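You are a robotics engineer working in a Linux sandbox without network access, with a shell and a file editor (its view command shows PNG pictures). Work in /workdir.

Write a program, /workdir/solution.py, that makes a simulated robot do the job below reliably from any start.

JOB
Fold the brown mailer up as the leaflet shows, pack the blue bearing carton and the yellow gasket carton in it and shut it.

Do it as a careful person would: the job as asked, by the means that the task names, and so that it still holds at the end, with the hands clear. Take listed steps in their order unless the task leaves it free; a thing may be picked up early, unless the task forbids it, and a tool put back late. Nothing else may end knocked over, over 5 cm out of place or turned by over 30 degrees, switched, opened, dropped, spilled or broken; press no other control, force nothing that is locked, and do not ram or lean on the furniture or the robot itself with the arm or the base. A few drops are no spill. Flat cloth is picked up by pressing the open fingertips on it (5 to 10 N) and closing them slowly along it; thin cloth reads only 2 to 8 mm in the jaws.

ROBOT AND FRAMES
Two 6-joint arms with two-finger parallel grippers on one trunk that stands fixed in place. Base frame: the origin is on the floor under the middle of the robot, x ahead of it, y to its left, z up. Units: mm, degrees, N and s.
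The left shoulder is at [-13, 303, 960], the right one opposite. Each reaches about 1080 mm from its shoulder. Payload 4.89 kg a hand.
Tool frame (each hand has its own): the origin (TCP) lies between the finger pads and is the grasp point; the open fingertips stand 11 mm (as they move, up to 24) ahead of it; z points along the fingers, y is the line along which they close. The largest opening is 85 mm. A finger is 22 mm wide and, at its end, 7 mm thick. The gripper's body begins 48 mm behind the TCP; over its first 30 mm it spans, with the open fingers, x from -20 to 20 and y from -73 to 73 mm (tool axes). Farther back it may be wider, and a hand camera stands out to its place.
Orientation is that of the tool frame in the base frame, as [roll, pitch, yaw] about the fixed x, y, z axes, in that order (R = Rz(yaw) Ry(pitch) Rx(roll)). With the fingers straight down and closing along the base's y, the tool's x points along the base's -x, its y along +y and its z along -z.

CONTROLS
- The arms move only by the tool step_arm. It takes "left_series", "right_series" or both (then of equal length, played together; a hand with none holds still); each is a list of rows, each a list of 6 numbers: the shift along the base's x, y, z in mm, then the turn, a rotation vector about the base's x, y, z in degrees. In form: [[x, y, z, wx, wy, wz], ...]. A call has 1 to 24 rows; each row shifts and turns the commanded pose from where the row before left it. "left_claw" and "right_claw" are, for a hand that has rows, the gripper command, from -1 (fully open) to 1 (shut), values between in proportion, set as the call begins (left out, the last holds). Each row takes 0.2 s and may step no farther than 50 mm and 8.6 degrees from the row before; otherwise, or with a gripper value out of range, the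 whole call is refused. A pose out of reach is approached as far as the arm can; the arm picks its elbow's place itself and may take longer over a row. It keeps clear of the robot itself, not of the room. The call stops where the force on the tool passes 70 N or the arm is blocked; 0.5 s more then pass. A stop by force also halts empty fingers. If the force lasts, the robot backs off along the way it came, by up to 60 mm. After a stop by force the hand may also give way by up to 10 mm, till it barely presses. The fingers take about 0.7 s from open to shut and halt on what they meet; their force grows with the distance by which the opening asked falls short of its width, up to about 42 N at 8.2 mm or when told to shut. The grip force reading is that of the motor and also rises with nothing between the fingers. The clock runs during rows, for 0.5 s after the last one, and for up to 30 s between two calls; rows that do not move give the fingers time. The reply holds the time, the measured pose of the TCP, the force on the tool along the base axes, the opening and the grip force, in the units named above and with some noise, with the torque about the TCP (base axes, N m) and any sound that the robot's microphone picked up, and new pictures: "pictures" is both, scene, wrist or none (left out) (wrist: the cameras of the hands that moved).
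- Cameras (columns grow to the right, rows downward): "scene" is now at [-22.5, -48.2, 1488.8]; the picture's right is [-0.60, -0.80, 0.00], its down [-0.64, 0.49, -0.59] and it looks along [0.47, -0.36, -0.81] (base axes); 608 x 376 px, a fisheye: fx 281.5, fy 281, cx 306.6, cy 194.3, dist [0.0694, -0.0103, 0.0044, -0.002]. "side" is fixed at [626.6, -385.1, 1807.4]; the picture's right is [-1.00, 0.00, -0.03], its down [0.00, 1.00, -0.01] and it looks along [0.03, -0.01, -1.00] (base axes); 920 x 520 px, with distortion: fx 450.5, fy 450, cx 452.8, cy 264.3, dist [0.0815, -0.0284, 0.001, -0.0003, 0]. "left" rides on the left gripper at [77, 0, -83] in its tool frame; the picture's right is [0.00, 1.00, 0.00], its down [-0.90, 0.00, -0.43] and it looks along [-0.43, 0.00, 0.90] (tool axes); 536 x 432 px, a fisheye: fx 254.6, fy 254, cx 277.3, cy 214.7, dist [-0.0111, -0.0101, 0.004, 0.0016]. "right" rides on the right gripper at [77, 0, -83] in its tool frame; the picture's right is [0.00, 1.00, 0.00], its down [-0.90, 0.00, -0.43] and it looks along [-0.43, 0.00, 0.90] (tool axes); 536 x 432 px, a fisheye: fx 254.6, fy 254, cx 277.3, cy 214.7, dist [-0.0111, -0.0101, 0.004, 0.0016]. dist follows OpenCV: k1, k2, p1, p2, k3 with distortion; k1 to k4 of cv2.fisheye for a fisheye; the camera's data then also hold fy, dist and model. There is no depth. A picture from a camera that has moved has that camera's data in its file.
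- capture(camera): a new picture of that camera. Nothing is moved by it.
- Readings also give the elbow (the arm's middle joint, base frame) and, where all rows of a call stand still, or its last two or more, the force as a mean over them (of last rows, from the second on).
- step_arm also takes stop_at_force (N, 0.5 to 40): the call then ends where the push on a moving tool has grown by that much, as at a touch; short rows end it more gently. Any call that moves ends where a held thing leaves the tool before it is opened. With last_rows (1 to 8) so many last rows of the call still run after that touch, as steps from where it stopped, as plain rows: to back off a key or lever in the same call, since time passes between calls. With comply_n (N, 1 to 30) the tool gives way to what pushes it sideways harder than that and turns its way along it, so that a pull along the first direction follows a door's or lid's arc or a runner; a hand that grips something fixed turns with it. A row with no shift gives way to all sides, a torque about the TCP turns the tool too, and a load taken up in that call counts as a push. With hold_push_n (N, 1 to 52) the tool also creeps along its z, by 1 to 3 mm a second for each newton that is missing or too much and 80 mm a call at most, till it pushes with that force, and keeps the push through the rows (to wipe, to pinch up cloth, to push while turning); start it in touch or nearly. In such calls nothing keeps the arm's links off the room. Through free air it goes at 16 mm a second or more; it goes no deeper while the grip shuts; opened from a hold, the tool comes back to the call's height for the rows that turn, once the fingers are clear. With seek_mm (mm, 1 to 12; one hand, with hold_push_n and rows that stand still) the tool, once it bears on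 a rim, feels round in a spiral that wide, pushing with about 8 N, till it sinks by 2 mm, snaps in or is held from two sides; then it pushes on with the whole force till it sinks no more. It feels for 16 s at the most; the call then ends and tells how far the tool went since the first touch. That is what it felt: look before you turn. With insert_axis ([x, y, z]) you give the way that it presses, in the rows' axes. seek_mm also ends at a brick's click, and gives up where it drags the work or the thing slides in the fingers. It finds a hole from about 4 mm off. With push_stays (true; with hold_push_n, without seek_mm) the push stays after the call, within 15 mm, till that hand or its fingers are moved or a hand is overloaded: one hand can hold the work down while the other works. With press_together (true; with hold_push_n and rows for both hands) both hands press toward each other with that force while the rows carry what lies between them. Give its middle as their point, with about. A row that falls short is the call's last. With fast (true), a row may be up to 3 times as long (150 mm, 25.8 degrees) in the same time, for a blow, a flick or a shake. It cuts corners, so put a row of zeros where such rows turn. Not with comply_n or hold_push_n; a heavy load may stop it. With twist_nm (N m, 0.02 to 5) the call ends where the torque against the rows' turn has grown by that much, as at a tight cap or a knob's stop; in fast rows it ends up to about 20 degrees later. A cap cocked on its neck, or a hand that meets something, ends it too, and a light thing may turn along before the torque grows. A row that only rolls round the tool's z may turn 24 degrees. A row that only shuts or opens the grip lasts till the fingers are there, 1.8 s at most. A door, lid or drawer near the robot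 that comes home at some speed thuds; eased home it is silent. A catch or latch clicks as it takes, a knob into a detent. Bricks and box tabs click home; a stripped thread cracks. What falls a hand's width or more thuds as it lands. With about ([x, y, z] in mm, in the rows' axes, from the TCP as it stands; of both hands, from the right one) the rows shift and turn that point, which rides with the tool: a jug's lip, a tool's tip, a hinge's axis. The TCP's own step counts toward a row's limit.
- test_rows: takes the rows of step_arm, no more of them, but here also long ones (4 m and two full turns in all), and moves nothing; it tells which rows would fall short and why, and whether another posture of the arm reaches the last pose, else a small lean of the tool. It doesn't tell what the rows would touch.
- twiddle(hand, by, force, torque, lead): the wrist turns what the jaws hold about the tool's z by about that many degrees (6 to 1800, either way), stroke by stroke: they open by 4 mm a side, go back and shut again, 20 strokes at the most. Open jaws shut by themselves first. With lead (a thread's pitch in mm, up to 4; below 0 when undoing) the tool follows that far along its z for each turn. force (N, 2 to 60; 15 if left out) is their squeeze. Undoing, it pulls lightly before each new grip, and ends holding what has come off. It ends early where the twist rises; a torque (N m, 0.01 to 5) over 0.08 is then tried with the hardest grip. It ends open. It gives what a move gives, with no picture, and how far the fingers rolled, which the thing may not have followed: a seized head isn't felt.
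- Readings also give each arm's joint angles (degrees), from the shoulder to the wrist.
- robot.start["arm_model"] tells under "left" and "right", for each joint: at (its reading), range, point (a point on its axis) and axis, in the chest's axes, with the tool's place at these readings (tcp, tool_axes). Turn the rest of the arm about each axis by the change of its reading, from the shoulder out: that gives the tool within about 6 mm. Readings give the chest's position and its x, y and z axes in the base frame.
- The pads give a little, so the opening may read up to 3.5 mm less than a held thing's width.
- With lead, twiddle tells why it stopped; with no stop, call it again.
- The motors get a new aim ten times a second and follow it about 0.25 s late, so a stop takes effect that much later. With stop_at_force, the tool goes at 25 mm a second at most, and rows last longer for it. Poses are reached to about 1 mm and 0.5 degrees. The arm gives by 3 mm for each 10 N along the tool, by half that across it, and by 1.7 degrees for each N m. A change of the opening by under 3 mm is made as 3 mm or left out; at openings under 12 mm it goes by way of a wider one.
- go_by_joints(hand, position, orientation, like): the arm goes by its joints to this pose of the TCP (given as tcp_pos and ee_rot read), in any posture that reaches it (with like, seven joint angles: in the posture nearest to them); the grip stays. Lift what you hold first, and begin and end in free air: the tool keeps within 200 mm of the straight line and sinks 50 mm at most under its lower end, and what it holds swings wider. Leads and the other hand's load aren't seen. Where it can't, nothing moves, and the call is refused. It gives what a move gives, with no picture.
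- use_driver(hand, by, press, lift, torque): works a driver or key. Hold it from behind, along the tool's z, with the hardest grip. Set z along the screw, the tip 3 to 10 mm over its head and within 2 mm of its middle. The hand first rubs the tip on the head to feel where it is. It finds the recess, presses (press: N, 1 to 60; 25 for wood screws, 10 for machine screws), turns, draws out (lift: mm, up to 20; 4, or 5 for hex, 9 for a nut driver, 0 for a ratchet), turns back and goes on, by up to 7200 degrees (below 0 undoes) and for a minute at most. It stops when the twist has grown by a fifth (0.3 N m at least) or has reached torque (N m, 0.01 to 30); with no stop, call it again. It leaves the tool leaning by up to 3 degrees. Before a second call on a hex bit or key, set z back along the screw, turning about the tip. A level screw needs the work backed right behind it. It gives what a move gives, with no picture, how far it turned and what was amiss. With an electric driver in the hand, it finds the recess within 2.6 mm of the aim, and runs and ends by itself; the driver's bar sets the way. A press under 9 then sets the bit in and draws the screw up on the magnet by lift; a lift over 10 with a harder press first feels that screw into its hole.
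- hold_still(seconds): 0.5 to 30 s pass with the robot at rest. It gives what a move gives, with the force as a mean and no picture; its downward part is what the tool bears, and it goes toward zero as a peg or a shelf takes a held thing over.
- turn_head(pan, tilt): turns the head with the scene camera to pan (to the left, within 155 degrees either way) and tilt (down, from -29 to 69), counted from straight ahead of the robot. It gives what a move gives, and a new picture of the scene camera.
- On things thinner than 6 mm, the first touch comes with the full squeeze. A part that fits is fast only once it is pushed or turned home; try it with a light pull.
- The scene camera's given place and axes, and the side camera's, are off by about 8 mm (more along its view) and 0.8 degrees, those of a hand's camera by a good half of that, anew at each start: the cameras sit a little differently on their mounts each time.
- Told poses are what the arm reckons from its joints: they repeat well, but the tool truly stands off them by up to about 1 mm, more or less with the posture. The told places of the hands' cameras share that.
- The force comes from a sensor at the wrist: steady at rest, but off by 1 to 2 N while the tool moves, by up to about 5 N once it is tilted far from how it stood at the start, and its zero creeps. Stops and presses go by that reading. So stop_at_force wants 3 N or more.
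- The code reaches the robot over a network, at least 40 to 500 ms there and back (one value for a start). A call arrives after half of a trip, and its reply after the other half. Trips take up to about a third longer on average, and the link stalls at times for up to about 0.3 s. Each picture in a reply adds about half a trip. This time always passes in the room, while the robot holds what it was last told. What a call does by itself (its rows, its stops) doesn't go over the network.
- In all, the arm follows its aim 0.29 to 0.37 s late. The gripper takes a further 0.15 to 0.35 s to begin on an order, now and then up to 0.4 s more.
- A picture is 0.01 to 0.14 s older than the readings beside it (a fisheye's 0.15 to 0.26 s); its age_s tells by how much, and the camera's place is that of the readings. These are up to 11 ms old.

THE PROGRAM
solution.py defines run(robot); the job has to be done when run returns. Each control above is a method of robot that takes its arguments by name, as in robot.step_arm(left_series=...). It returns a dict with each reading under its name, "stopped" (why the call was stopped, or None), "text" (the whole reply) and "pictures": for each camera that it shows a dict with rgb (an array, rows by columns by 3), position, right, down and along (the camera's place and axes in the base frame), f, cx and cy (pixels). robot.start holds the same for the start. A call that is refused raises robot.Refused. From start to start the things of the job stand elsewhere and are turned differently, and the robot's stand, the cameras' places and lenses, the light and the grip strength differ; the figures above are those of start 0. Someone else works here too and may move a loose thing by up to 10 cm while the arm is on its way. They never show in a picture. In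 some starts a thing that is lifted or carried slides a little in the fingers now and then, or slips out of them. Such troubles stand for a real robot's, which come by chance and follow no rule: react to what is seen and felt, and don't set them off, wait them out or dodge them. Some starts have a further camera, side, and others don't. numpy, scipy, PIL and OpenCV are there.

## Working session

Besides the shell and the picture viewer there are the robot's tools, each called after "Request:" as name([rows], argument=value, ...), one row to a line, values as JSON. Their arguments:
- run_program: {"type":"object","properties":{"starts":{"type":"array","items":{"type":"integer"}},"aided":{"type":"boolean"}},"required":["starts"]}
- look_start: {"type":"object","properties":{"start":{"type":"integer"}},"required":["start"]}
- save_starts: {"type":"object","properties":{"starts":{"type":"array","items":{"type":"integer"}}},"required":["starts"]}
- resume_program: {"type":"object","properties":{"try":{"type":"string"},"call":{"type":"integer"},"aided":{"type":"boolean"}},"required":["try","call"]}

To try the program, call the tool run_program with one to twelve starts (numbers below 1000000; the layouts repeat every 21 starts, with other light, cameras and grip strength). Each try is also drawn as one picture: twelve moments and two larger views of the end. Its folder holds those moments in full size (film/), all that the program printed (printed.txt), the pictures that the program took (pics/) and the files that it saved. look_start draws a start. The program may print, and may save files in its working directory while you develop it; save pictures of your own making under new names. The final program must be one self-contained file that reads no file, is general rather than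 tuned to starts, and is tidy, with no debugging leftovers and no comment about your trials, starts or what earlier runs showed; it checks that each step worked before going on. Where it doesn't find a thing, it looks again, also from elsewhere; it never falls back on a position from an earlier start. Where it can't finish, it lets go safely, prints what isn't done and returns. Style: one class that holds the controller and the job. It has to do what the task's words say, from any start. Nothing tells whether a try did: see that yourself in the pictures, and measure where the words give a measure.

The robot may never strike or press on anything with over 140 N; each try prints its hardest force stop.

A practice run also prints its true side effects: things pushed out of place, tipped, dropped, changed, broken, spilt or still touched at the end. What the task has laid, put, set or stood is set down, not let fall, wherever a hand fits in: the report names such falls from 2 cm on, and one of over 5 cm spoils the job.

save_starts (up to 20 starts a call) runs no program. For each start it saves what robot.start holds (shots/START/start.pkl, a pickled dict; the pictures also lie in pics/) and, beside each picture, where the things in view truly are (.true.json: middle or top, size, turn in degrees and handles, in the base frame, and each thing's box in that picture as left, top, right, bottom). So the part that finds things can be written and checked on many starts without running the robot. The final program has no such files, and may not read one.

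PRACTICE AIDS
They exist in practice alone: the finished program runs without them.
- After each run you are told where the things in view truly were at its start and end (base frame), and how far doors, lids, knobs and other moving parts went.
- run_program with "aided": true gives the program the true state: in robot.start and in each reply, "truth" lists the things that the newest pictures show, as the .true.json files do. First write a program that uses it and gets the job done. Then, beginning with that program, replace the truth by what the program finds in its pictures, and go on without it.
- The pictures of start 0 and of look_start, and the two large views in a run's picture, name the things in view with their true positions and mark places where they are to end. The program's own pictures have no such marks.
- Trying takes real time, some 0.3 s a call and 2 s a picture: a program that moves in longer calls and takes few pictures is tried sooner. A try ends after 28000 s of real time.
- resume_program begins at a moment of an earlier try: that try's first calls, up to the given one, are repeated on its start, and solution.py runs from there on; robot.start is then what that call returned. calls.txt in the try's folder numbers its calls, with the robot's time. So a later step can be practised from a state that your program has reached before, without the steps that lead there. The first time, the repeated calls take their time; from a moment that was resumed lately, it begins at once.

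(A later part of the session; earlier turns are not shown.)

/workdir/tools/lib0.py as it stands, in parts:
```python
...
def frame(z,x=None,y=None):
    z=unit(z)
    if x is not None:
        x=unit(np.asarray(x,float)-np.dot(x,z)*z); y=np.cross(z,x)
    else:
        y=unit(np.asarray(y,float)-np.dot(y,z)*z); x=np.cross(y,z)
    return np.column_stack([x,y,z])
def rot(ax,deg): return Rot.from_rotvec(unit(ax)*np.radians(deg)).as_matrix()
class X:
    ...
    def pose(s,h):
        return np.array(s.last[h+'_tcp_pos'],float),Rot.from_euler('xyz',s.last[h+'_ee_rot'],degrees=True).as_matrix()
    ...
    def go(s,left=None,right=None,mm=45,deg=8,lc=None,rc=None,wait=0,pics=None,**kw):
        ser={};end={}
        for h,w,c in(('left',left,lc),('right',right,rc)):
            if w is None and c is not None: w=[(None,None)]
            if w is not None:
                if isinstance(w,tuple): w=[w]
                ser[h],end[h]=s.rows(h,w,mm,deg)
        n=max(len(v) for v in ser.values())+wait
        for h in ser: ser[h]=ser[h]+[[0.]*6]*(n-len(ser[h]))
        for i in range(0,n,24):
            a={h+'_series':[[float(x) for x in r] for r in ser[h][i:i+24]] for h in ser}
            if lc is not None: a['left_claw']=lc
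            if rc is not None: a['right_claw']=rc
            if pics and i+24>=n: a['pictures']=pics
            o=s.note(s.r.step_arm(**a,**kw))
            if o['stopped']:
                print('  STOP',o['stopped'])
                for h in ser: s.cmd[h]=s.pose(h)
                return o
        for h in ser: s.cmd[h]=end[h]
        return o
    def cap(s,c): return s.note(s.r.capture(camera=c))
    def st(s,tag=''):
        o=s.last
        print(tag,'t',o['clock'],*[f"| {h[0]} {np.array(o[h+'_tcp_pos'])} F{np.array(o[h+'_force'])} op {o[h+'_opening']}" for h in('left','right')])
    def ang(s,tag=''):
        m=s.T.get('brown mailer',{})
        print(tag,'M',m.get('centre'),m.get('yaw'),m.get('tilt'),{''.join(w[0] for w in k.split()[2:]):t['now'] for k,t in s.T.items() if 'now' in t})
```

View /workdir/tmp/a.png

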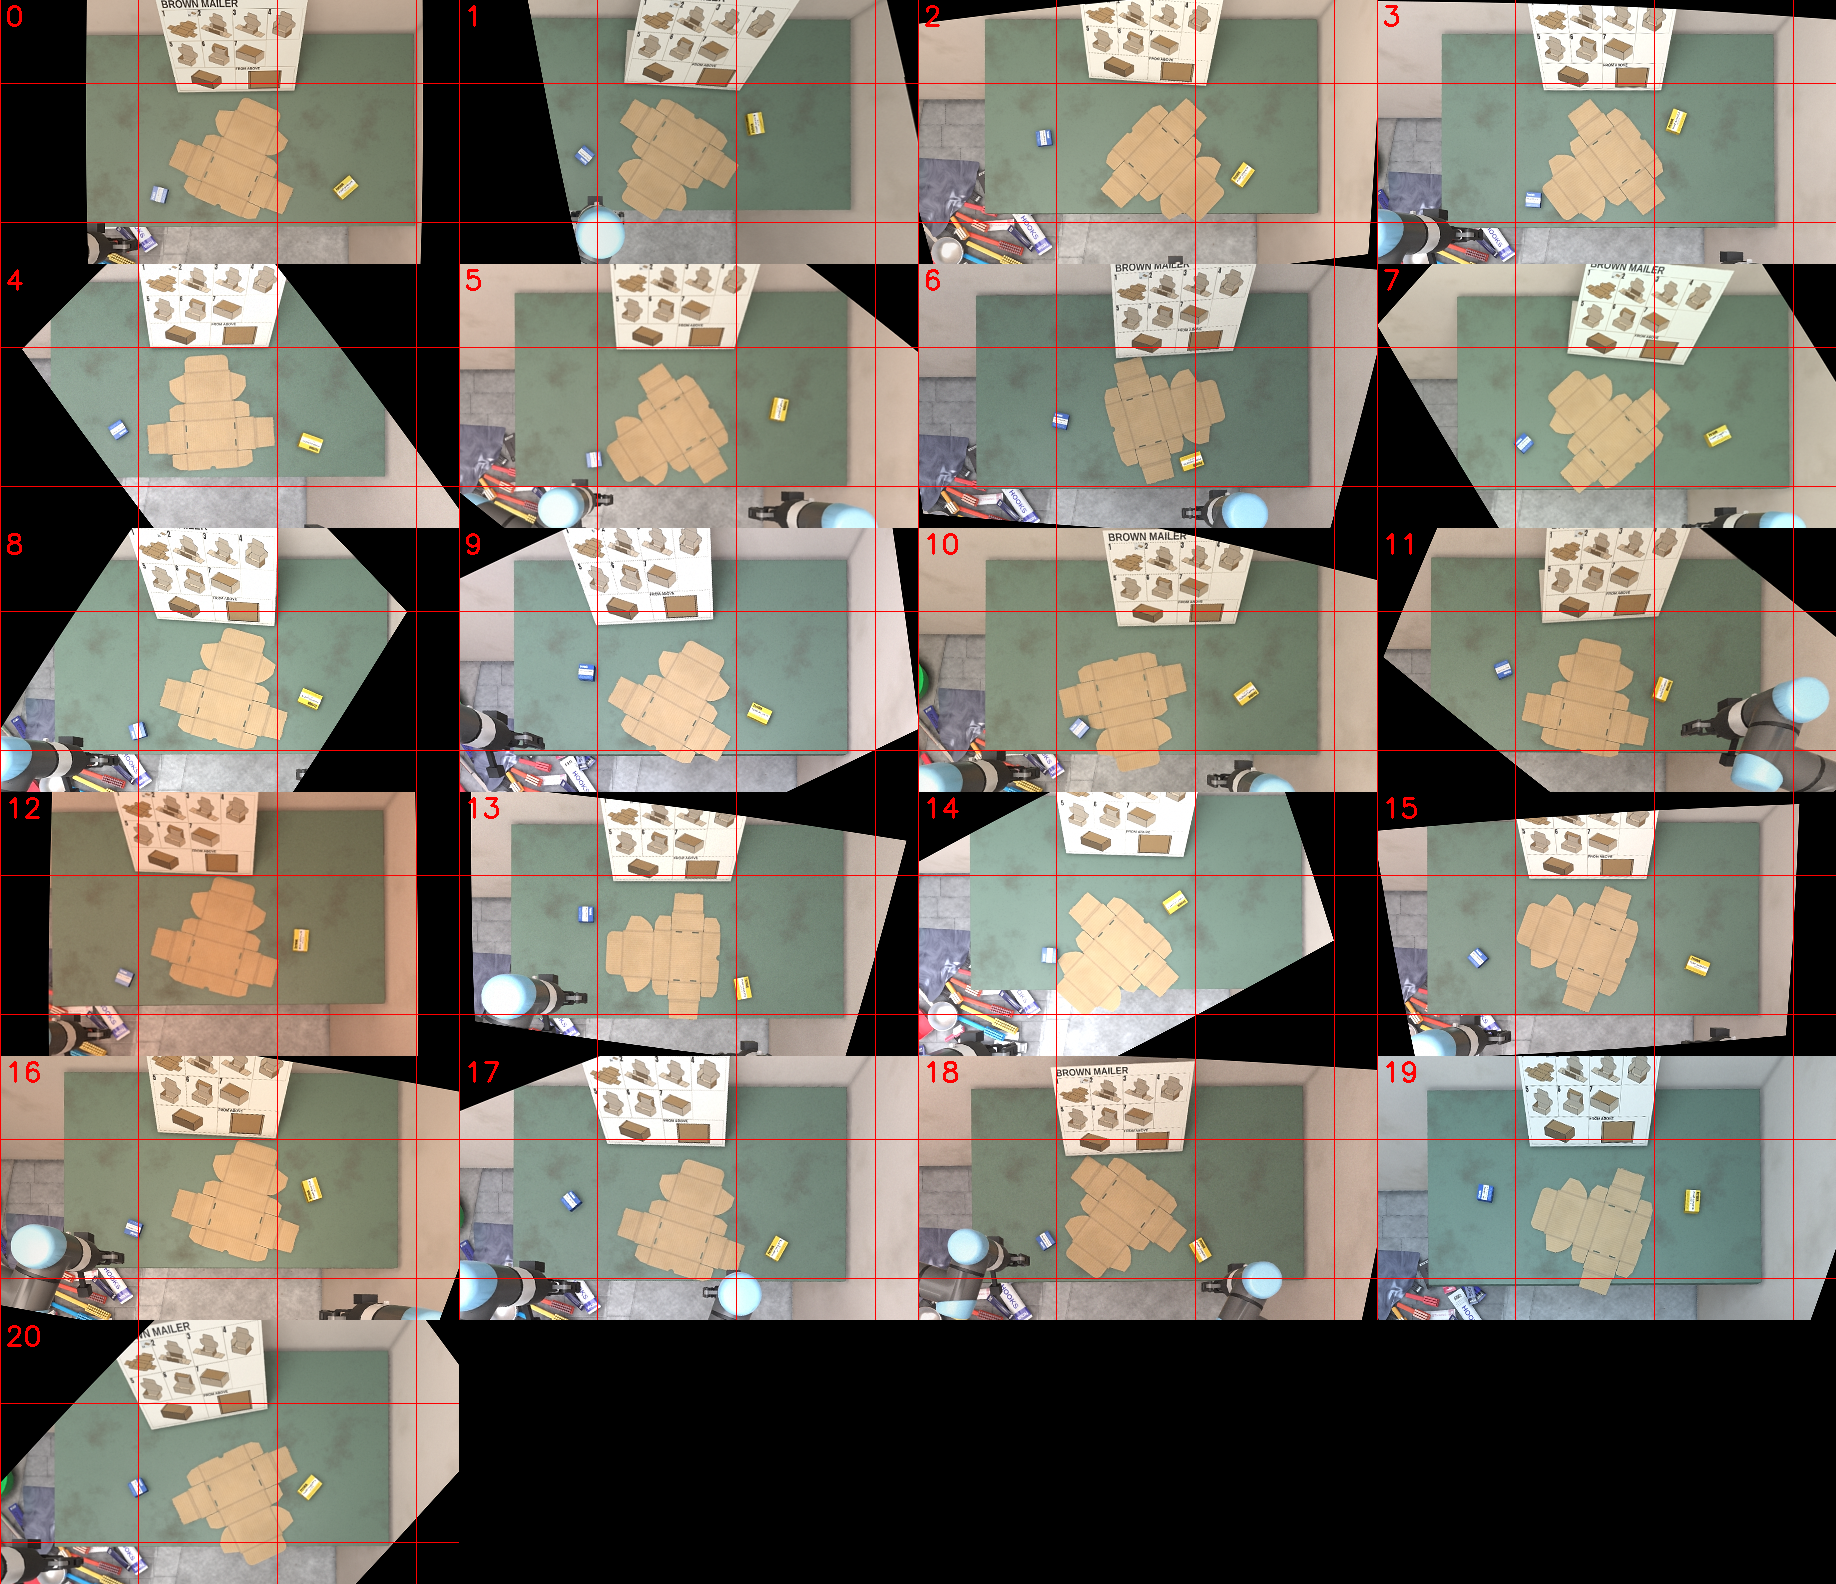

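```bash
cd /workdir; cat > tmp/e.py <<'E'
def run(robot):
    x=X(robot)
    D=frame([0,0,-1],x=[-1,0,0])
    x.go(left=([560,300,1000],D))
    # tip offsets on the bare table
    for c in (1,0,-1):
        x.go(right=([700,-700,790],D),rc=c,wait=3); x.st('above')
        x.go(right=([700,-700,740],D),mm=5,stop_at_force=4); x.st('touch %s'%c)
        x.go(right=([700,-700,790],D))
    x.go(right=([789,-264,800],rot([0,0,1],4)@D))
    x.go(right=([789,-264,740],None),mm=5,stop_at_force=4); x.st('touch blank')
    x.go(right=(x.cmd['right'][0]+[0,0,-2],None),wait=2); x.st('press')
    z=x.cmd['right'][0][2]
    for k in (1,2,3):
        x.go(right=([789-33*k,-264+30*k,z],D),mm=12); x.st('drag')
    x.go(right=([690,-174,800],D))
    x.go(right=([500,-174,850],D),pics='wrist'); x.ang()
    H=frame([1,0,0],y=[0,0,1])
    print(H)
    for H in (frame([1,0,0],y=[0,0,1]),frame([1,0,0],y=[0,0,-1])):
        w=Rot.from_matrix(H@D.T).as_rotvec(degrees=True)
        print(robot.test_rows(right_series=[[0,0,-100,*w]])['text'])
    x.cap('side'); x.ang()
E
cat tools/lib0.py tmp/e.py > solution.py
```

```text
(no output)
```

Request:
run_program(starts=[4], aided=true)

```text
start 4: the program ran to its end; ended at 41 s after 21 calls; force stops 0; side effects: none; picture: runs/004_start4/film.png
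truly, at the start (base frame, mm): brown mailer middle [789.0, -264.0, 741.0], turned -86.0 degrees; blue bearing carton middle [809.0, 65.0, 749.0], turned 123.0 degrees; brown mailer inside top [793.0, -263.0, 743.0], turned -86.0 degrees; yellow gasket carton middle [760.0, -614.0, 750.0], turned 70.0 degrees; brown mailer left inner wall middle [777.0, -70.0, 741.0], turned to 0.0 degrees (shut 90.0, open 0.0); brown mailer left front ear middle [695.0, -154.0, 741.0], turned to -0.0 degrees (shut 90.0, open 0.0); brown mailer left wall top middle [779.0, -104.0, 741.0], turned to 0.0 degrees (shut 90.0, open 0.0); brown mailer left outer wall middle [781.0, -139.0, 741.0], turned to -0.0 degrees (shut 90.0, open 0.0); brown mailer right front ear middle [710.0, -384.0, 741.0], turned to -0.0 degrees (shut 90.0, open 0.0); brown mailer front wall middle [701.0, -269.0, 741.0], turned to 0.0 degrees (shut 90.0, open 0.0); brown mailer left back ear middle [868.0, -143.0, 741.0], turned to 0.0 degrees (shut 90.0, open 0.0); brown mailer right inner wall middle [801.0, -457.0, 741.0], turned to 0.0 degrees (shut 90.0, open 0.0); brown mailer right wall top middle [799.0, -423.0, 741.0], turned to 0.0 degrees (shut 90.0, open 0.0); brown mailer right outer wall middle [797.0, -388.0, 741.0], turned to -0.0 degrees (shut 90.0, open 0.0)
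truly, at the end (base frame, mm): brown mailer middle [727.0, -215.0, 742.0], turned -90.0 degrees; blue bearing carton middle [809.0, 65.0, 749.0], turned 123.0 degrees; brown mailer inside top [731.0, -215.0, 743.0], turned -90.0 degrees; yellow gasket carton middle [760.0, -614.0, 750.0], turned 70.0 degrees; brown mailer front wall middle [639.0, -214.0, 742.0], turned to 0.0 degrees (shut 90.0, open 0.0); brown mailer left front ear middle [641.0, -99.0, 742.0], turned to 0.0 degrees (shut 90.0, open 0.0); brown mailer right front ear middle [640.0, -329.0, 742.0], turned to 0.0 degrees (shut 90.0, open 0.0); brown mailer left outer wall middle [728.0, -90.0, 742.0], turned to 0.0 degrees (shut 90.0, open 0.0); brown mailer left wall top middle [728.0, -55.0, 742.0], turned to -0.0 degrees (shut 90.0, open 0.0); brown mailer left inner wall middle [728.0, -21.0, 742.0], turned to 0.0 degrees (shut 90.0, open 0.0); brown mailer right outer wall middle [727.0, -340.0, 742.0], turned to 0.0 degrees (shut 90.0, open 0.0); brown mailer right wall top middle [727.0, -375.0, 742.0], turned to 0.0 degrees (shut 90.0, open 0.0); brown mailer back wall middle [815.0, -215.0, 742.0], turned to -0.0 degrees (shut 90.0, open 0.0); brown mailer left back ear middle [814.0, -100.0, 742.0], turned to 0.0 degrees (shut 90.0, open 0.0); brown mailer right inner wall middle [726.0, -409.0, 742.0], turned to 0.0 degrees (shut 90.0, open 0.0); brown mailer right back ear middle [813.0, -330.0, 742.0], turned to 0.1 degrees (shut 90.0, open 0.0)
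truly, parts that move: brown mailer left inner wall turns from 90 (shut) to 0 (open) degrees: 0 at the start, 0 to 0 on the way, 0 at the end; brown mailer left front ear turns from 90 (shut) to 0 (open) degrees: -0 at the start, -0 to -0 on the way, 0 at the end; brown mailer left wall top turns from 90 (shut) to 0 (open) degrees: 0 at the start, 0 to 0 on the way, -0 at the end; brown mailer left outer wall turns from 90 (shut) to 0 (open) degrees: -0 at the start, -0 to -0 on the way, 0 at the end; brown mailer right front ear turns from 90 (shut) to 0 (open) degrees: -0 at the start, -0 to -0 on the way, 0 at the end; brown mailer front wall turns from 90 (shut) to 0 (open) degrees: 0 at the start, 0 to 0 on the way, 0 at the end; brown mailer left back ear turns from 90 (shut) to 0 (open) degrees: 0 at the start, 0 to 0 on the way, 0 at the end; brown mailer right inner wall turns from 90 (shut) to 0 (open) degrees: 0 at the start, 0 to 0 on the way, 0 at the end
 row's line, as far along as the tool got
touch 1 t 7.8 | l [560.2 300.  999.9] F[-0.2 -0.4 -0.1] op 85.1 | r [ 700.  -699.9  763.5] F[0.  0.6 0.9] op 0.0
above t 11.3 | l [560.1 300.  999.9] F[-0.5  0.  -0.6] op 85.1 | r [ 699.7 -699.6  790. ] F[ 0.1  0.8 -0.5] op 42.2
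  STOP stopped in row 8 (right hand): the force on the tool changed by as much as was asked; the commanded pose now lies on the row's line, as far along as the tool got
touch 0 t 13.8 | l [560.1 300.  999.9] F[-0.5  0.2 -0.5] op 85.1 | r [ 700.4 -700.   761.6] F[0.  0.4 0.3] op 42.2
above t 17.5 | l [560.1 300.  999.9] F[-0.1  0.1 -0.5] op 85.1 | r [ 699.7 -700.   790.1] F[-0.4 -0.2 -0.1] op 85.1
  STOP stopped in row 10 (right hand): the force on the tool changed by as much as was asked; the commanded pose now lies on the row's line, as far along as the tool got
touch -1 t 20.4 | l [560.1 300.  999.9] F[ 0.  -0.1 -0.7] op 85.1 | r [ 699.8 -700.1  750.7] F[0.2 0.  0.7] op 85.1
  STOP stopped in row 12 (right hand): the force on the tool changed by as much as was asked; the commanded pose now lies on the row's line, as far along as the tool got
touch blank t 28.6 | l [560.2 299.9 999.9] F[-0.1  0.2 -0.7] op 85.1 | r [ 789.1 -265.   753.4] F[-0.2  0.7  1.1] op 85.1
press t 30.1 | l [ 560.1  299.9 1000. ] F[ 0.   0.3 -0.4] op 85.1 | r [ 789.1 -265.   753.3] F[-0.9  0.3  4.2] op 85.1
drag t 31.9 | l [ 560.   299.9 1000. ] F[-0.2  0.3 -0.6] op 85.1 | r [ 756.  -233.9  753.2] F[ 1.7 -0.6  4. ] op 85.5
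drag t 33.6 | l [ 560.   299.9 1000. ] F[-0.1  0.2 -0.1] op 85.1 | r [ 722.8 -203.8  753. ] F[ 1.6 -1.4  4.9] op 85.5
drag t 35.4 | l [560.1 299.9 999.9] F[-0.2  0.2 -0.5] op 85.1 | r [ 690.2 -174.   753.2] F[ 2.2 -1.1  3.2] op 85.5
 M [727.0, -215.0, 742.0] -90.0 0 {'liw': 0.0, 'lfe': 0.0, 'lwt': -0.0, 'low': 0.0, 'rfe': 0.0, 'fw': 0.0, 'lbe': 0.0, 'riw': 0.0, 'rwt': 0.0, 'row': 0.0, 'rbe': 0.1, 'rlw': 0.0, 'bw': -0.0, 'l': 0.0}
[[0. 0. 1.]
 [1. 0. 0.]
 [0. 1. 0.]]
right hand would fall short: row 1 (row 1: joint 4 at its end (1 is at the shoulder); short by 29.0 mm and 34.0 degrees; another posture of the arm reaches the last pose)
right hand would fall short: row 1 (row 1: joint 4 at its end (1 is at the shoulder); short by 13.0 mm and 16.0 degrees; another posture of the arm reaches the last pose)
 M [727.0, -215.0, 742.0] -90.0 0 {'liw': 0.0, 'lfe': 0.0, 'lwt': -0.0, 'low': 0.0, 'rfe': 0.0, 'fw': 0.0, 'lbe': 0.0, 'riw': 0.0, 'rwt': 0.0, 'row': 0.0, 'rbe': 0.1, 'rlw': 0.0, 'bw': -0.0, 'l': 0.0}
```

```bash
cd /workdir; cat > tmp/e.py <<'E'
def run(robot):
    x=X(robot)
    D=frame([0,0,-1],x=[-1,0,0]); Z=[0,0,1]
    x.go(left=([560,300,1000],D))
    x.go(right=([716,-250,800],rot(Z,-29)@D))
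    x.go(right=([716,-250,740],None),mm=5,stop_at_force=4); x.st('touch blank')
    x.go(right=(x.cmd['right'][0]+[0,0,-4],None),wait=2); x.st('press')
    z=x.cmd['right'][0][2]
    x.go(right=(None,D),deg=3,pics='wrist'); x.st('turn'); x.ang()
    x.go(right=([716,-220,z],D),mm=5,pics='wrist'); x.st('drag slow'); x.ang()
    x.go(right=([716,-190,z],D),mm=15,pics='wrist'); x.st('drag fast'); x.ang()
    x.go(right=([716,-190,z-4],D),wait=1); x.st('press')
    x.go(right=([716,-160,z-4],D),mm=10,pics='wrist'); x.st('drag hard'); x.ang()
    x.go(right=([716,-160,800],D),rc=1,wait=2)
    x.go(right=([716,-160,740],None),mm=5,stop_at_force=4); x.st('touch blank')
    x.go(right=(x.cmd['right'][0]+[0,0,-3],None),wait=2); x.st('press')
    z=x.cmd['right'][0][2]
    x.go(right=([716,-130,z],D),mm=10,pics='wrist'); x.st('drag closed'); x.ang()
    x.go(right=([686,-130,z],D),mm=10,pics='wrist'); x.st('drag closed'); x.ang()
    x.go(right=([686,-130,850],D))
    x.go(right=([686,-450,850],D))
    x.cap('side'); x.ang()
E
cat tools/lib0.py tmp/e.py > solution.py
```

```text
(no output)
```

Request:
run_program(starts=[9], aided=true)

```text
start 9: the program ran to its end; ended at 34 s after 17 calls; force stops 0; side effects: none; picture: runs/005_start9/film.png
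truly, at the start (base frame, mm): brown mailer middle [716.0, -250.0, 741.0], turned -119.0 degrees; blue bearing carton middle [879.0, 42.0, 749.0], turned -95.0 degrees; brown mailer inside top [720.0, -252.0, 743.0], turned -119.0 degrees; yellow gasket carton middle [730.0, -572.0, 750.0], turned -115.0 degrees; brown mailer left front ear middle [696.0, -107.0, 741.0], turned to -0.0 degrees (shut 90.0, open 0.0); brown mailer left inner wall middle [810.0, -80.0, 741.0], turned to 0.0 degrees (shut 90.0, open 0.0); brown mailer front wall middle [639.0, -207.0, 741.0], turned to 0.0 degrees (shut 90.0, open 0.0); brown mailer left wall top middle [793.0, -110.0, 741.0], turned to 0.0 degrees (shut 90.0, open 0.0); brown mailer left outer wall middle [777.0, -140.0, 741.0], turned to -0.0 degrees (shut 90.0, open 0.0)
truly, at the end (base frame, mm): brown mailer middle [695.0, -160.0, 742.0], turned -120.0 degrees; blue bearing carton middle [881.0, 45.0, 749.0], turned -98.0 degrees; brown mailer inside top [699.0, -161.0, 743.0], turned -120.0 degrees; yellow gasket carton middle [730.0, -572.0, 750.0], turned -115.0 degrees; brown mailer right inner wall middle [599.0, -328.0, 742.0], turned to 0.0 degrees (shut 90.0, open 0.0); brown mailer right back ear middle [713.0, -302.0, 742.0], turned to 0.0 degrees (shut 90.0, open 0.0); brown mailer right lid wing middle [795.0, -338.0, 742.0], turned to 0.0 degrees (shut 90.0, open 0.0); brown mailer right wall top middle [616.0, -298.0, 742.0], turned to 0.0 degrees (shut 90.0, open 0.0); brown mailer right outer wall middle [633.0, -268.0, 742.0], turned to 0.0 degrees (shut 90.0, open 0.0); brown mailer lid middle [847.0, -246.0, 741.0], turned to 0.0 degrees (shut 90.0, open 0.0); brown mailer back wall middle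 [772.0, -203.0, 742.0], turned to -0.0 degrees (shut 90.0, open 0.0); brown mailer right front ear middle [563.0, -216.0, 742.0], turned to 0.0 degrees (shut 90.0, open 0.0); brown mailer tuck flap middle [919.0, -287.0, 741.0], turned to 0.0 degrees (shut 90.0, open 0.0); brown mailer front wall middle [619.0, -116.0, 742.0], turned to 0.1 degrees (shut 90.0, open 0.0); brown mailer left lid wing middle [899.0, -155.0, 742.0], turned to 0.0 degrees (shut 90.0, open 0.0); brown mailer left back ear middle [827.0, -103.0, 742.0], turned to 0.0 degrees (shut 90.0, open 0.0)
truly, parts that move: brown mailer left front ear turns from 90 (shut) to 0 (open) degrees: -0 at the start, -0 to -0 on the way, 0 at the end; brown mailer left inner wall turns from 90 (shut) to 0 (open) degrees: 0 at the start, 0 to 0 on the way, 0 at the end; brown mailer front wall turns from 90 (shut) to 0 (open) degrees: 0 at the start, 0 to 0.1 on the way, 0.1 at the end; brown mailer left wall top turns from 90 (shut) to 0 (open) degrees: 0 at the start, 0 to 0 on the way, 0 at the end; brown mailer left outer wall turns from 90 (shut) to 0 (open) degrees: -0 at the start, -0 to -0 on the way, 0 at the end; brown mailer back wall turns from 90 (shut) to 0 (open) degrees: -0 at the start, -0 to -0 on the way, -0 at the end; brown mailer right outer wall turns from 90 (shut) to 0 (open) degrees: -0 at the start, -0 to -0 on the way, 0 at the end; brown mailer right back ear turns from 90 (shut) to 0 (open) degrees: 0 at the start, 0 to 0 on the way, 0 at the end
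15.0, -250.0, 741.0] -119.0 0 {'lfe': 0.0, 'liw': 0.0, 'fw': 0.0, 'lwt': -0.0, 'low': 0.0, 'bw': -0.0, 'row': 0.0, 'rbe': 0.0, 'rfe': 0.0, 'lbe': 0.0, 'rwt': 0.0, 'l': 0.0, 'riw': -0.0}
drag slow t 16.1 | l [ 559.7  300.3 1000. ] F[-0.2  0.   0.1] op 85.2 | r [ 716.2 -221.3  753.4] F[ 1.1 -3.2  8.2] op 86.1
 M [714.0, -226.0, 741.0] -119.0 0 {'lfe': 0.0, 'liw': -0.0, 'fw': 0.0, 'lwt': -0.0, 'low': 0.0, 'bw': 0.0, 'row': 0.0, 'rbe': 0.0, 'rfe': 0.0, 'lbe': 0.0, 'rwt': 0.0, 'l': -0.0, 'riw': -0.0}
drag fast t 17.5 | l [ 559.7  300.3 1000. ] F[-0.3 -0.1  0.3] op 85.2 | r [ 716.2 -191.5  753.4] F[-0.4 -3.6  8.4] op 86.1
 M [715.0, -203.0, 741.0] -120.0 0 {'lfe': 0.0, 'liw': -0.0, 'fw': 0.0, 'lwt': 0.0, 'low': 0.0, 'bw': 0.0, 'row': 0.0, 'rbe': 0.0, 'rfe': 0.0, 'lbe': 0.0, 'rwt': 0.0, 'l': -0.0, 'riw': -0.0}
press t 18.8 | l [ 559.5  300.3 1000.2] F[-0.1  0.   0.1] op 85.2 | r [ 716.2 -191.2  753.1] F[-3.4 -4.2 15.1] op 86.1
drag hard t 20.2 | l [ 559.5  300.3 1000.1] F[-0.3  0.   0. ] op 85.2 | r [ 716.8 -161.9  753. ] F[ 0.  -5.8 14. ] op 86.4
 M [716.0, -179.0, 741.0] -120.0 0 {'lfe': 0.0, 'liw': -0.0, 'fw': 0.1, 'lwt': -0.0, 'low': 0.0, 'bw': 0.0, 'row': 0.0, 'rbe': 0.0, 'rfe': 0.0, 'lbe': 0.0, 'rwt': 0.0, 'l': -0.0, 'riw': -0.0}
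  STOP stopped in row 9 (right hand): the force on the tool changed by as much as was asked; the commanded pose now lies on the row's line, as far along as the tool got
touch blank t 25.3 | l [559.9 300.3 999.9] F[-0.1  0.1  0. ] op 85.2 | r [ 715.8 -159.1  767. ] F[0.  0.4 1.4] op 0.0
press t 26.8 | l [ 559.7  300.3 1000. ] F[-0.1  0.   0.2] op 85.2 | r [ 715.8 -159.1  766.9] F[-1.4 -0.3  7. ] op 0.0
drag closed t 28.2 | l [ 559.7  300.2 1000. ] F[-0.1 -0.1  0. ] op 85.2 | r [ 716.1 -131.4  766.9] F[-0.3 -4.3  7.8] op 0.0
 M [716.0, -161.0, 741.0] -121.0 0 {'lfe': 0.0, 'liw': 0.0, 'fw': 0.1, 'lwt': 0.0, 'low': 0.0, 'bw': 0.0, 'row': 0.0, 'rbe': 0.0, 'rfe': 0.0, 'lbe': 0.0, 'rwt': 0.0, 'l': -0.0, 'riw': -0.0}
drag closed t 29.7 | l [559.8 300.3 999.9] F[0.  0.3 0.1] op 85.2 | r [ 687.3 -130.6  767. ] F[ 2.4 -0.1  5. ] op 0.0
 M [695.0, -159.0, 742.0] -120.0 0 {'lfe': 0.0, 'liw': 0.0, 'fw': 0.1, 'lwt': 0.0, 'low': 0.0, 'bw': -0.0, 'row': 0.0, 'rbe': 0.0, 'rfe': 0.0, 'lbe': 0.0, 'rwt': 0.0, 'l': 0.0, 'riw': -0.0}
 M [695.0, -160.0, 742.0] -120.0 0 {'lfe': 0.0, 'liw': 0.0, 'fw': 0.1, 'lwt': 0.0, 'low': 0.0, 'bw': -0.0, 'row': 0.0, 'rbe': 0.0, 'rfe': 0.0, 'lbe': 0.0, 'rwt': 0.0, 'l': 0.0, 'riw': 0.0, 'rlw': 0.0, 'tf': 0.0, 'llw': 0.0}
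```

```bash
cd /workdir; cat >> tools/lib0.py <<'E'
    def box(s):
        m=s.T['brown mailer']; s.o=np.array([*m['centre'][:2],740.]); s.Q=rot([0,0,1],m['yaw'])
    def B(s,*p): return s.o+s.Q@np.array(p,float)
    def tip(s,p,R,L=23.5):
        R=s.Q@R
        return (s.B(*p)-R[:,2]*L,R)
    def lf(s,h): return s.Q.T@np.array(s.last[h+'_force'])
    def lt(s,h,L=23.5):
        p,R=s.pose(h); return s.Q.T@(p+R[:,2]*L-s.o)
E
cat > tmp/e.py <<'E'
def run(robot):
    x=X(robot); x.cap('side'); x.box()
    Z=[0,0,1]
    RH=frame([-.42,0,-.9],x=[1,0,0])
    x.go(right=x.tip((60,35,80),RH),rc=1); x.st()
    x.go(right=x.tip((60,35,15),RH))
    x.go(right=x.tip((60,35,-5),RH),mm=5,stop_at_force=4); x.st('touch')
    x.go(right=(x.cmd['right'][0]+[0,0,-6],None),wait=2); x.st('press')
    RL=frame([0,0,-1],x=[0,-1,0])
    x.go(left=x.tip((-45,-140,100),RL),lc=1); x.st()
    x.go(left=x.tip((-45,-140,0.3),RL),mm=20); x.st()
    x.go(left=x.tip((-45,-120,0.3),RL),mm=3,stop_at_force=3); print(x.lt('left'),x.lf('left'))
    y0=x.lt('left')[1]; L=-56.5-(y0+11)-1.5
    for a in (0,5,10,20,30,45):
        t=np.radians(a)
        x.go(left=x.tip((-45,-56.5-L*np.cos(t)-11-1.5*np.sin(t),.3+L*np.sin(t)*min(1,1.3-a/60)),RL),mm=3,wait=2,pics='wrist'); print(a,x.lt('left'),x.lf('left')); x.ang()
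    for y in (-85,-69,-90,-110,-55,-45,-35,-110):
        x.go(left=x.tip((-45,y,30),RL),mm=6,wait=2,pics='wrist'); print(y,x.lt('left'),x.lf('left')); x.ang()
    robot.hold_still(seconds=10); x.cap('left'); x.ang()
E
cat tools/lib0.py tmp/e.py > solution.py
```

```text
(no output)
```

Request:
resume_program(try="runs/005_start9", call=17, aided=true)

```text
start 9: the program ran to its end; ended at 89 s after 24 calls; force stops 0; side effects: spares box is still touched; picture: runs/006_start9/film.png
truly, at the start (base frame, mm): brown mailer middle [716.0, -250.0, 741.0], turned -119.0 degrees; blue bearing carton middle [879.0, 42.0, 749.0], turned -95.0 degrees; brown mailer inside top [720.0, -252.0, 743.0], turned -119.0 degrees; yellow gasket carton middle [730.0, -572.0, 750.0], turned -115.0 degrees; brown mailer left front ear middle [696.0, -107.0, 741.0], turned to -0.0 degrees (shut 90.0, open 0.0); brown mailer left inner wall middle [810.0, -80.0, 741.0], turned to 0.0 degrees (shut 90.0, open 0.0); brown mailer front wall middle [639.0, -207.0, 741.0], turned to 0.0 degrees (shut 90.0, open 0.0); brown mailer left wall top middle [793.0, -110.0, 741.0], turned to 0.0 degrees (shut 90.0, open 0.0); brown mailer left outer wall middle [777.0, -140.0, 741.0], turned to -0.0 degrees (shut 90.0, open 0.0)
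truly, at the end (base frame, mm): brown mailer middle [695.0, -160.0, 741.0], turned -120.0 degrees; blue bearing carton middle [881.0, 45.0, 749.0], turned -98.0 degrees; brown mailer inside top [699.0, -162.0, 743.0], turned -120.0 degrees; yellow gasket carton middle [730.0, -572.0, 750.0], turned -115.0 degrees; brown mailer right outer wall middle [633.0, -268.0, 742.0], turned to 0.0 degrees (shut 90.0, open 0.0); brown mailer front wall middle [619.0, -116.0, 742.0], turned to 0.1 degrees (shut 90.0, open 0.0); brown mailer right back ear middle [714.0, -302.0, 742.0], turned to 0.0 degrees (shut 90.0, open 0.0); brown mailer left front ear middle [677.0, -17.0, 742.0], turned to 0.0 degrees (shut 90.0, open 0.0); brown mailer back wall middle [772.0, -203.0, 741.0], turned to -0.0 degrees (shut 90.0, open 0.0); brown mailer right wall top middle [616.0, -298.0, 742.0], turned to -0.0 degrees (shut 90.0, open 0.0); brown mailer right inner wall middle [599.0, -328.0, 742.0], turned to -0.0 degrees (shut 90.0, open 0.0); brown mailer right front ear middle [563.0, -217.0, 742.0], turned to 0.0 degrees (shut 90.0, open 0.0); brown mailer left outer wall middle [757.0, -51.0, 741.0], turned to -0.0 degrees (shut 90.0, open 0.0); brown mailer right lid wing middle [795.0, -338.0, 742.0], turned to 0.0 degrees (shut 90.0, open 0.0); brown mailer lid middle [847.0, -246.0, 741.0], turned to 0.0 degrees (shut 90.0, open 0.0); brown mailer left wall top middle [774.0, -21.0, 742.0], turned to 0.0 degrees (shut 90.0, open 0.0)
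truly, parts that move: brown mailer left front ear turns from 90 (shut) to 0 (open) degrees: -0 at the start, -0 to -0 on the way, 0 at the end; brown mailer left inner wall turns from 90 (shut) to 0 (open) degrees: 0 at the start, 0 to 0 on the way, 0 at the end; brown mailer front wall turns from 90 (shut) to 0 (open) degrees: 0 at the start, 0 to 0.1 on the way, 0.1 at the end; brown mailer left wall top turns from 90 (shut) to 0 (open) degrees: 0 at the start, 0 to 0 on the way, 0 at the end; brown mailer left outer wall turns from 90 (shut) to 0 (open) degrees: -0 at the start, -0 to -0 on the way, -0 at the end; brown mailer back wall turns from 90 (shut) to 0 (open) degrees: -0 at the start, -0 to -0 on the way, -0 at the end; brown mailer right outer wall turns from 90 (shut) to 0 (open) degrees: -0 at the start, -0 to -0 on the way, 0 at the end; brown mailer right back ear turns from 90 (shut) to 0 (open) degrees: 0 at the start, 0 to 0 on the way, 0 at the end
6.3   26.3] [-0.  -0.1  0.3]
 M [695.0, -160.0, 741.0] -120.0 0 {'riw': -0.0, 'rbe': 0.0, 'rlw': 0.0, 'rwt': 0.0, 'row': 0.0, 'l': 0.0, 'bw': -0.0, 'rfe': 0.0, 'tf': 0.0, 'fw': 0.1, 'llw': 0.0, 'lbe': 0.0, 'low': -0.0, 'lfe': 0.0, 'lwt': 0.0}
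-85 [-45.7 -84.6  29.2] [-0.   0.1  0.3]
 M [695.0, -160.0, 741.0] -120.0 0 {'riw': -0.0, 'rbe': 0.0, 'rlw': 0.0, 'rwt': 0.0, 'row': 0.0, 'l': 0.0, 'bw': -0.0, 'rfe': 0.0, 'tf': 0.0, 'fw': 0.1, 'llw': 0.0, 'lbe': 0.0, 'low': -0.0, 'lfe': 0.0, 'lwt': 0.0}
-69 [-45.4 -68.9  29.5] [-0.2 -0.3  0.3]
 M [695.0, -160.0, 741.0] -120.0 0 {'riw': -0.0, 'rbe': 0.0, 'rlw': 0.0, 'rwt': 0.0, 'row': 0.0, 'l': 0.0, 'bw': -0.0, 'rfe': 0.0, 'tf': 0.0, 'fw': 0.1, 'llw': 0.0, 'lbe': 0.0, 'low': -0.0, 'lfe': 0.0, 'lwt': 0.0}
-90 [-45.6 -89.5  29.4] [-0.1  0.3  0.6]
 M [695.0, -160.0, 741.0] -120.0 0 {'riw': -0.0, 'rbe': 0.0, 'rlw': 0.0, 'rwt': 0.0, 'row': 0.0, 'l': 0.0, 'bw': -0.0, 'rfe': 0.0, 'tf': 0.0, 'fw': 0.1, 'llw': 0.0, 'lbe': 0.0, 'low': -0.0, 'lfe': 0.0, 'lwt': 0.0}
-110 [ -45.9 -110.1   29.4] [0.3 0.4 0.2]
 M [695.0, -160.0, 741.0] -120.0 0 {'riw': -0.0, 'rbe': 0.0, 'rlw': 0.0, 'rwt': 0.0, 'row': 0.0, 'l': 0.0, 'bw': -0.0, 'rfe': 0.0, 'tf': 0.0, 'fw': 0.1, 'llw': 0.0, 'lbe': 0.0, 'low': -0.0, 'lfe': 0.0, 'lwt': 0.0}
-55 [-46.4 -54.5  29.3] [-0.2 -0.3  0.2]
 M [695.0, -160.0, 741.0] -120.0 0 {'riw': -0.0, 'rbe': 0.0, 'rlw': 0.0, 'rwt': 0.0, 'row': 0.0, 'l': 0.0, 'bw': -0.0, 'rfe': 0.0, 'tf': 0.0, 'fw': 0.1, 'llw': 0.0, 'lbe': 0.0, 'low': -0.0, 'lfe': 0.0, 'lwt': 0.0}
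-45 [-46.  -44.9  29.4] [-0.1 -0.5  0.4]
 M [695.0, -160.0, 741.0] -120.0 0 {'riw': -0.0, 'rbe': 0.0, 'rlw': 0.0, 'rwt': 0.0, 'row': 0.0, 'l': 0.0, 'bw': -0.0, 'rfe': 0.0, 'tf': 0.0, 'fw': 0.1, 'llw': 0.0, 'lbe': 0.0, 'low': -0.0, 'lfe': 0.0, 'lwt': 0.0}
-35 [-46.1 -34.8  29.9] [ 0.  -0.4  0.3]
 M [695.0, -160.0, 741.0] -120.0 0 {'riw': -0.0, 'rbe': 0.0, 'rlw': 0.0, 'rwt': 0.0, 'row': 0.0, 'l': 0.0, 'bw': -0.0, 'rfe': 0.0, 'tf': 0.0, 'fw': 0.1, 'llw': 0.0, 'lbe': 0.0, 'low': -0.0, 'lfe': 0.0, 'lwt': 0.0}
-110 [ -46.7 -109.8   29.7] [0.1 0.3 0.3]
 M [695.0, -160.0, 741.0] -120.0 0 {'riw': -0.0, 'rbe': 0.0, 'rlw': 0.0, 'rwt': 0.0, 'row': 0.0, 'l': 0.0, 'bw': -0.0, 'rfe': 0.0, 'tf': 0.0, 'fw': 0.1, 'llw': 0.0, 'lbe': 0.0, 'low': -0.0, 'lfe': 0.0, 'lwt': 0.0}
 M [695.0, -160.0, 741.0] -120.0 0 {'riw': -0.0, 'rbe': 0.0, 'rlw': 0.0, 'rwt': -0.0, 'row': 0.0, 'l': 0.0, 'bw': -0.0, 'rfe': 0.0, 'tf': 0.0, 'fw': 0.1, 'llw': 0.0, 'lbe': 0.0, 'low': -0.0, 'lfe': 0.0, 'lwt': 0.0}
```

```bash
cd /workdir; grep -v '^ M' runs/006_start9/printed.txt | cut -c1-200 | head -16; ls runs/006_start9/pics | head -30
```

```text
 t 36.9 | l [559.9 300.4 999.9] F[0.  0.1 0.3] op 85.2 | r [ 690.1 -237.1  840.9] F[ 0.3  0.5 -0.3] op 0.0
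  STOP stopped in row 4 (right hand): the force on the tool changed by as much as was asked; the commanded pose now lies on the row's line, as far along as the tool got
touch t 39.5 | l [ 559.9  300.2 1000. ] F[-0.1  0.   0.2] op 85.2 | r [ 690.4 -237.7  769.4] F[0.7 0.7 1.4] op 0.0
press t 41.0 | l [ 559.5  300.3 1000.1] F[0.1 0.  0.2] op 85.2 | r [ 690.4 -237.7  769. ] F[-2.7  1.2 12.9] op 0.0
 t 43.8 | l [595.3 -50.9 863.3] F[0.2 0.8 0.3] op 0.0 | r [ 690.4 -237.8  769. ] F[-2.3  1.1 12.5] op 0.0
 t 45.6 | l [596.  -51.  763.9] F[0.2 0.  0.7] op 0.0 | r [ 690.4 -237.7  769. ] F[-2.4  1.3 13.1] op 0.0
  STOP stopped in row 4 (left hand): the force on the tool changed by as much as was asked; the commanded pose now lies on the row's line, as far along as the tool got
[ -44.4 -136.1    0.5] [-0.1  0.3  0.1]
0 [ -45.4 -135.     0.5] [ 0.1 -0.2  0.4]
5 [ -45.5 -134.     5.6] [ 0.1  0.  -0.1]
10 [ -45.4 -134.    11.7] [-0.1 -0.2  0. ]
20 [ -45.5 -131.    22.2] [-0.2 -0.   0. ]
30 [ -45.6 -126.2   26.5] [0.2 0.  0.2]
45 [ -45.3 -116.3   26.3] [-0.  -0.1  0.3]
-85 [-45.7 -84.6  29.2] [-0.   0.1  0.3]
-69 [-45.4 -68.9  29.5] [-0.2 -0.3  0.3]
023_side.json
023_side.png
024_side.json
024_side.png
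034_left.json
034_left.png
035_left.json
035_left.png
037_left.json
037_left.png
038_left.json
038_left.png
039_left.json
039_left.png
041_left.json
041_left.png
042_left.json
042_left.png
043_left.json
043_left.png
045_left.json
045_left.png
046_left.json
046_left.png
047_left.json
047_left.png
049_left.json
049_left.png
050_left.json
050_left.png
```

View /workdir/runs/006_start9/film.png

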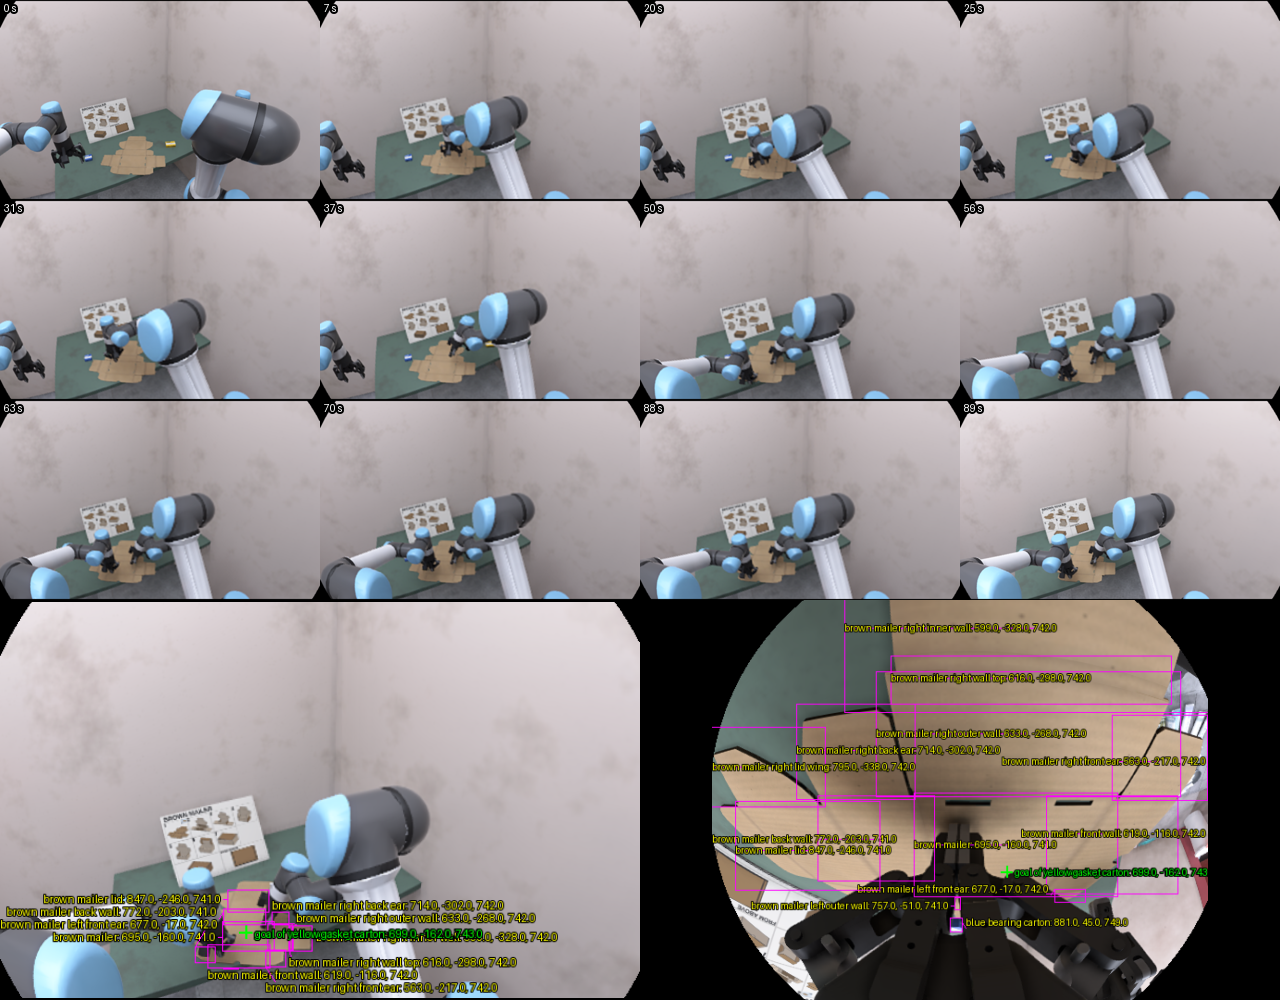

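```bash
cd /workdir; python3 - <<'E'
s=open('tools/lib0.py').read()
s=s.replace("""{''.join(w[0] for w in k.split()[2:]):t['now'] for k,t in s.T.items() if 'now' in t})""","""' '.join('%s=%.0f'%(''.join(w[0] for w in k.split()[2:]),t['now']) for k,t in sorted(s.T.items()) if abs(t.get('now',0))>.9))""")
s=s.replace("print('  STOP',o['stopped'])","print('  STOP',o['stopped'][:90])")
open('tools/lib0.py','w').write(s)
E
cat > tmp/e.py <<'E'
def run(robot):
    x=X(robot); x.cap('side'); x.box()
    Z=[0,0,1]
    RH=frame([-.42,0,-.9],x=[1,0,0])
    x.go(right=x.tip((60,35,80),RH),rc=1); x.st()
    x.go(right=x.tip((60,35,15),RH))
    x.go(right=x.tip((60,35,-5),RH),mm=5,stop_at_force=4); x.st('touch')
    x.go(right=(x.cmd['right'][0]+[0,0,-8],None),wait=2); x.st('press')
    RL=frame([0,0,-1],x=[0,-1,0])
    x.go(left=x.tip((-45,-140,100),RL),lc=1); x.st()
    x.go(left=x.tip((-45,-135,10),RL),mm=20); x.st()
    x.go(left=x.tip((-45,-135,-5),RL),mm=3,stop_at_force=3); z0=x.lt('left')[2]; print(x.lt('left'),x.lf('left'))
    for y in(-135,-131,-129,-127.5,-126):
        x.go(left=x.tip((-45,y,z0+.6),RL),mm=3,wait=2); print(y,x.lt('left'),x.lf('left'))
    L=58.5
    for a in (5,10,20,30,45):
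        t=np.radians(a)
        x.go(left=x.tip((-45,-56.5-L*np.cos(t)-11-1.5*np.sin(t),z0+.6+L*np.sin(t)*min(1,1.3-a/60)),RL),mm=2,wait=2,pics='wrist'); print(a,x.lt('left'),x.lf('left')); x.ang()
    for y in (-85,-69,-90,-110,-55,-45,-35,-110):
        x.go(left=x.tip((-45,y,30),RL),mm=6,wait=2,pics='wrist'); print(y,x.lt('left'),x.lf('left')); x.ang()
    robot.hold_still(seconds=10); x.cap('left'); x.ang()
E
cat tools/lib0.py tmp/e.py > solution.py
```

```text
(no output)
```

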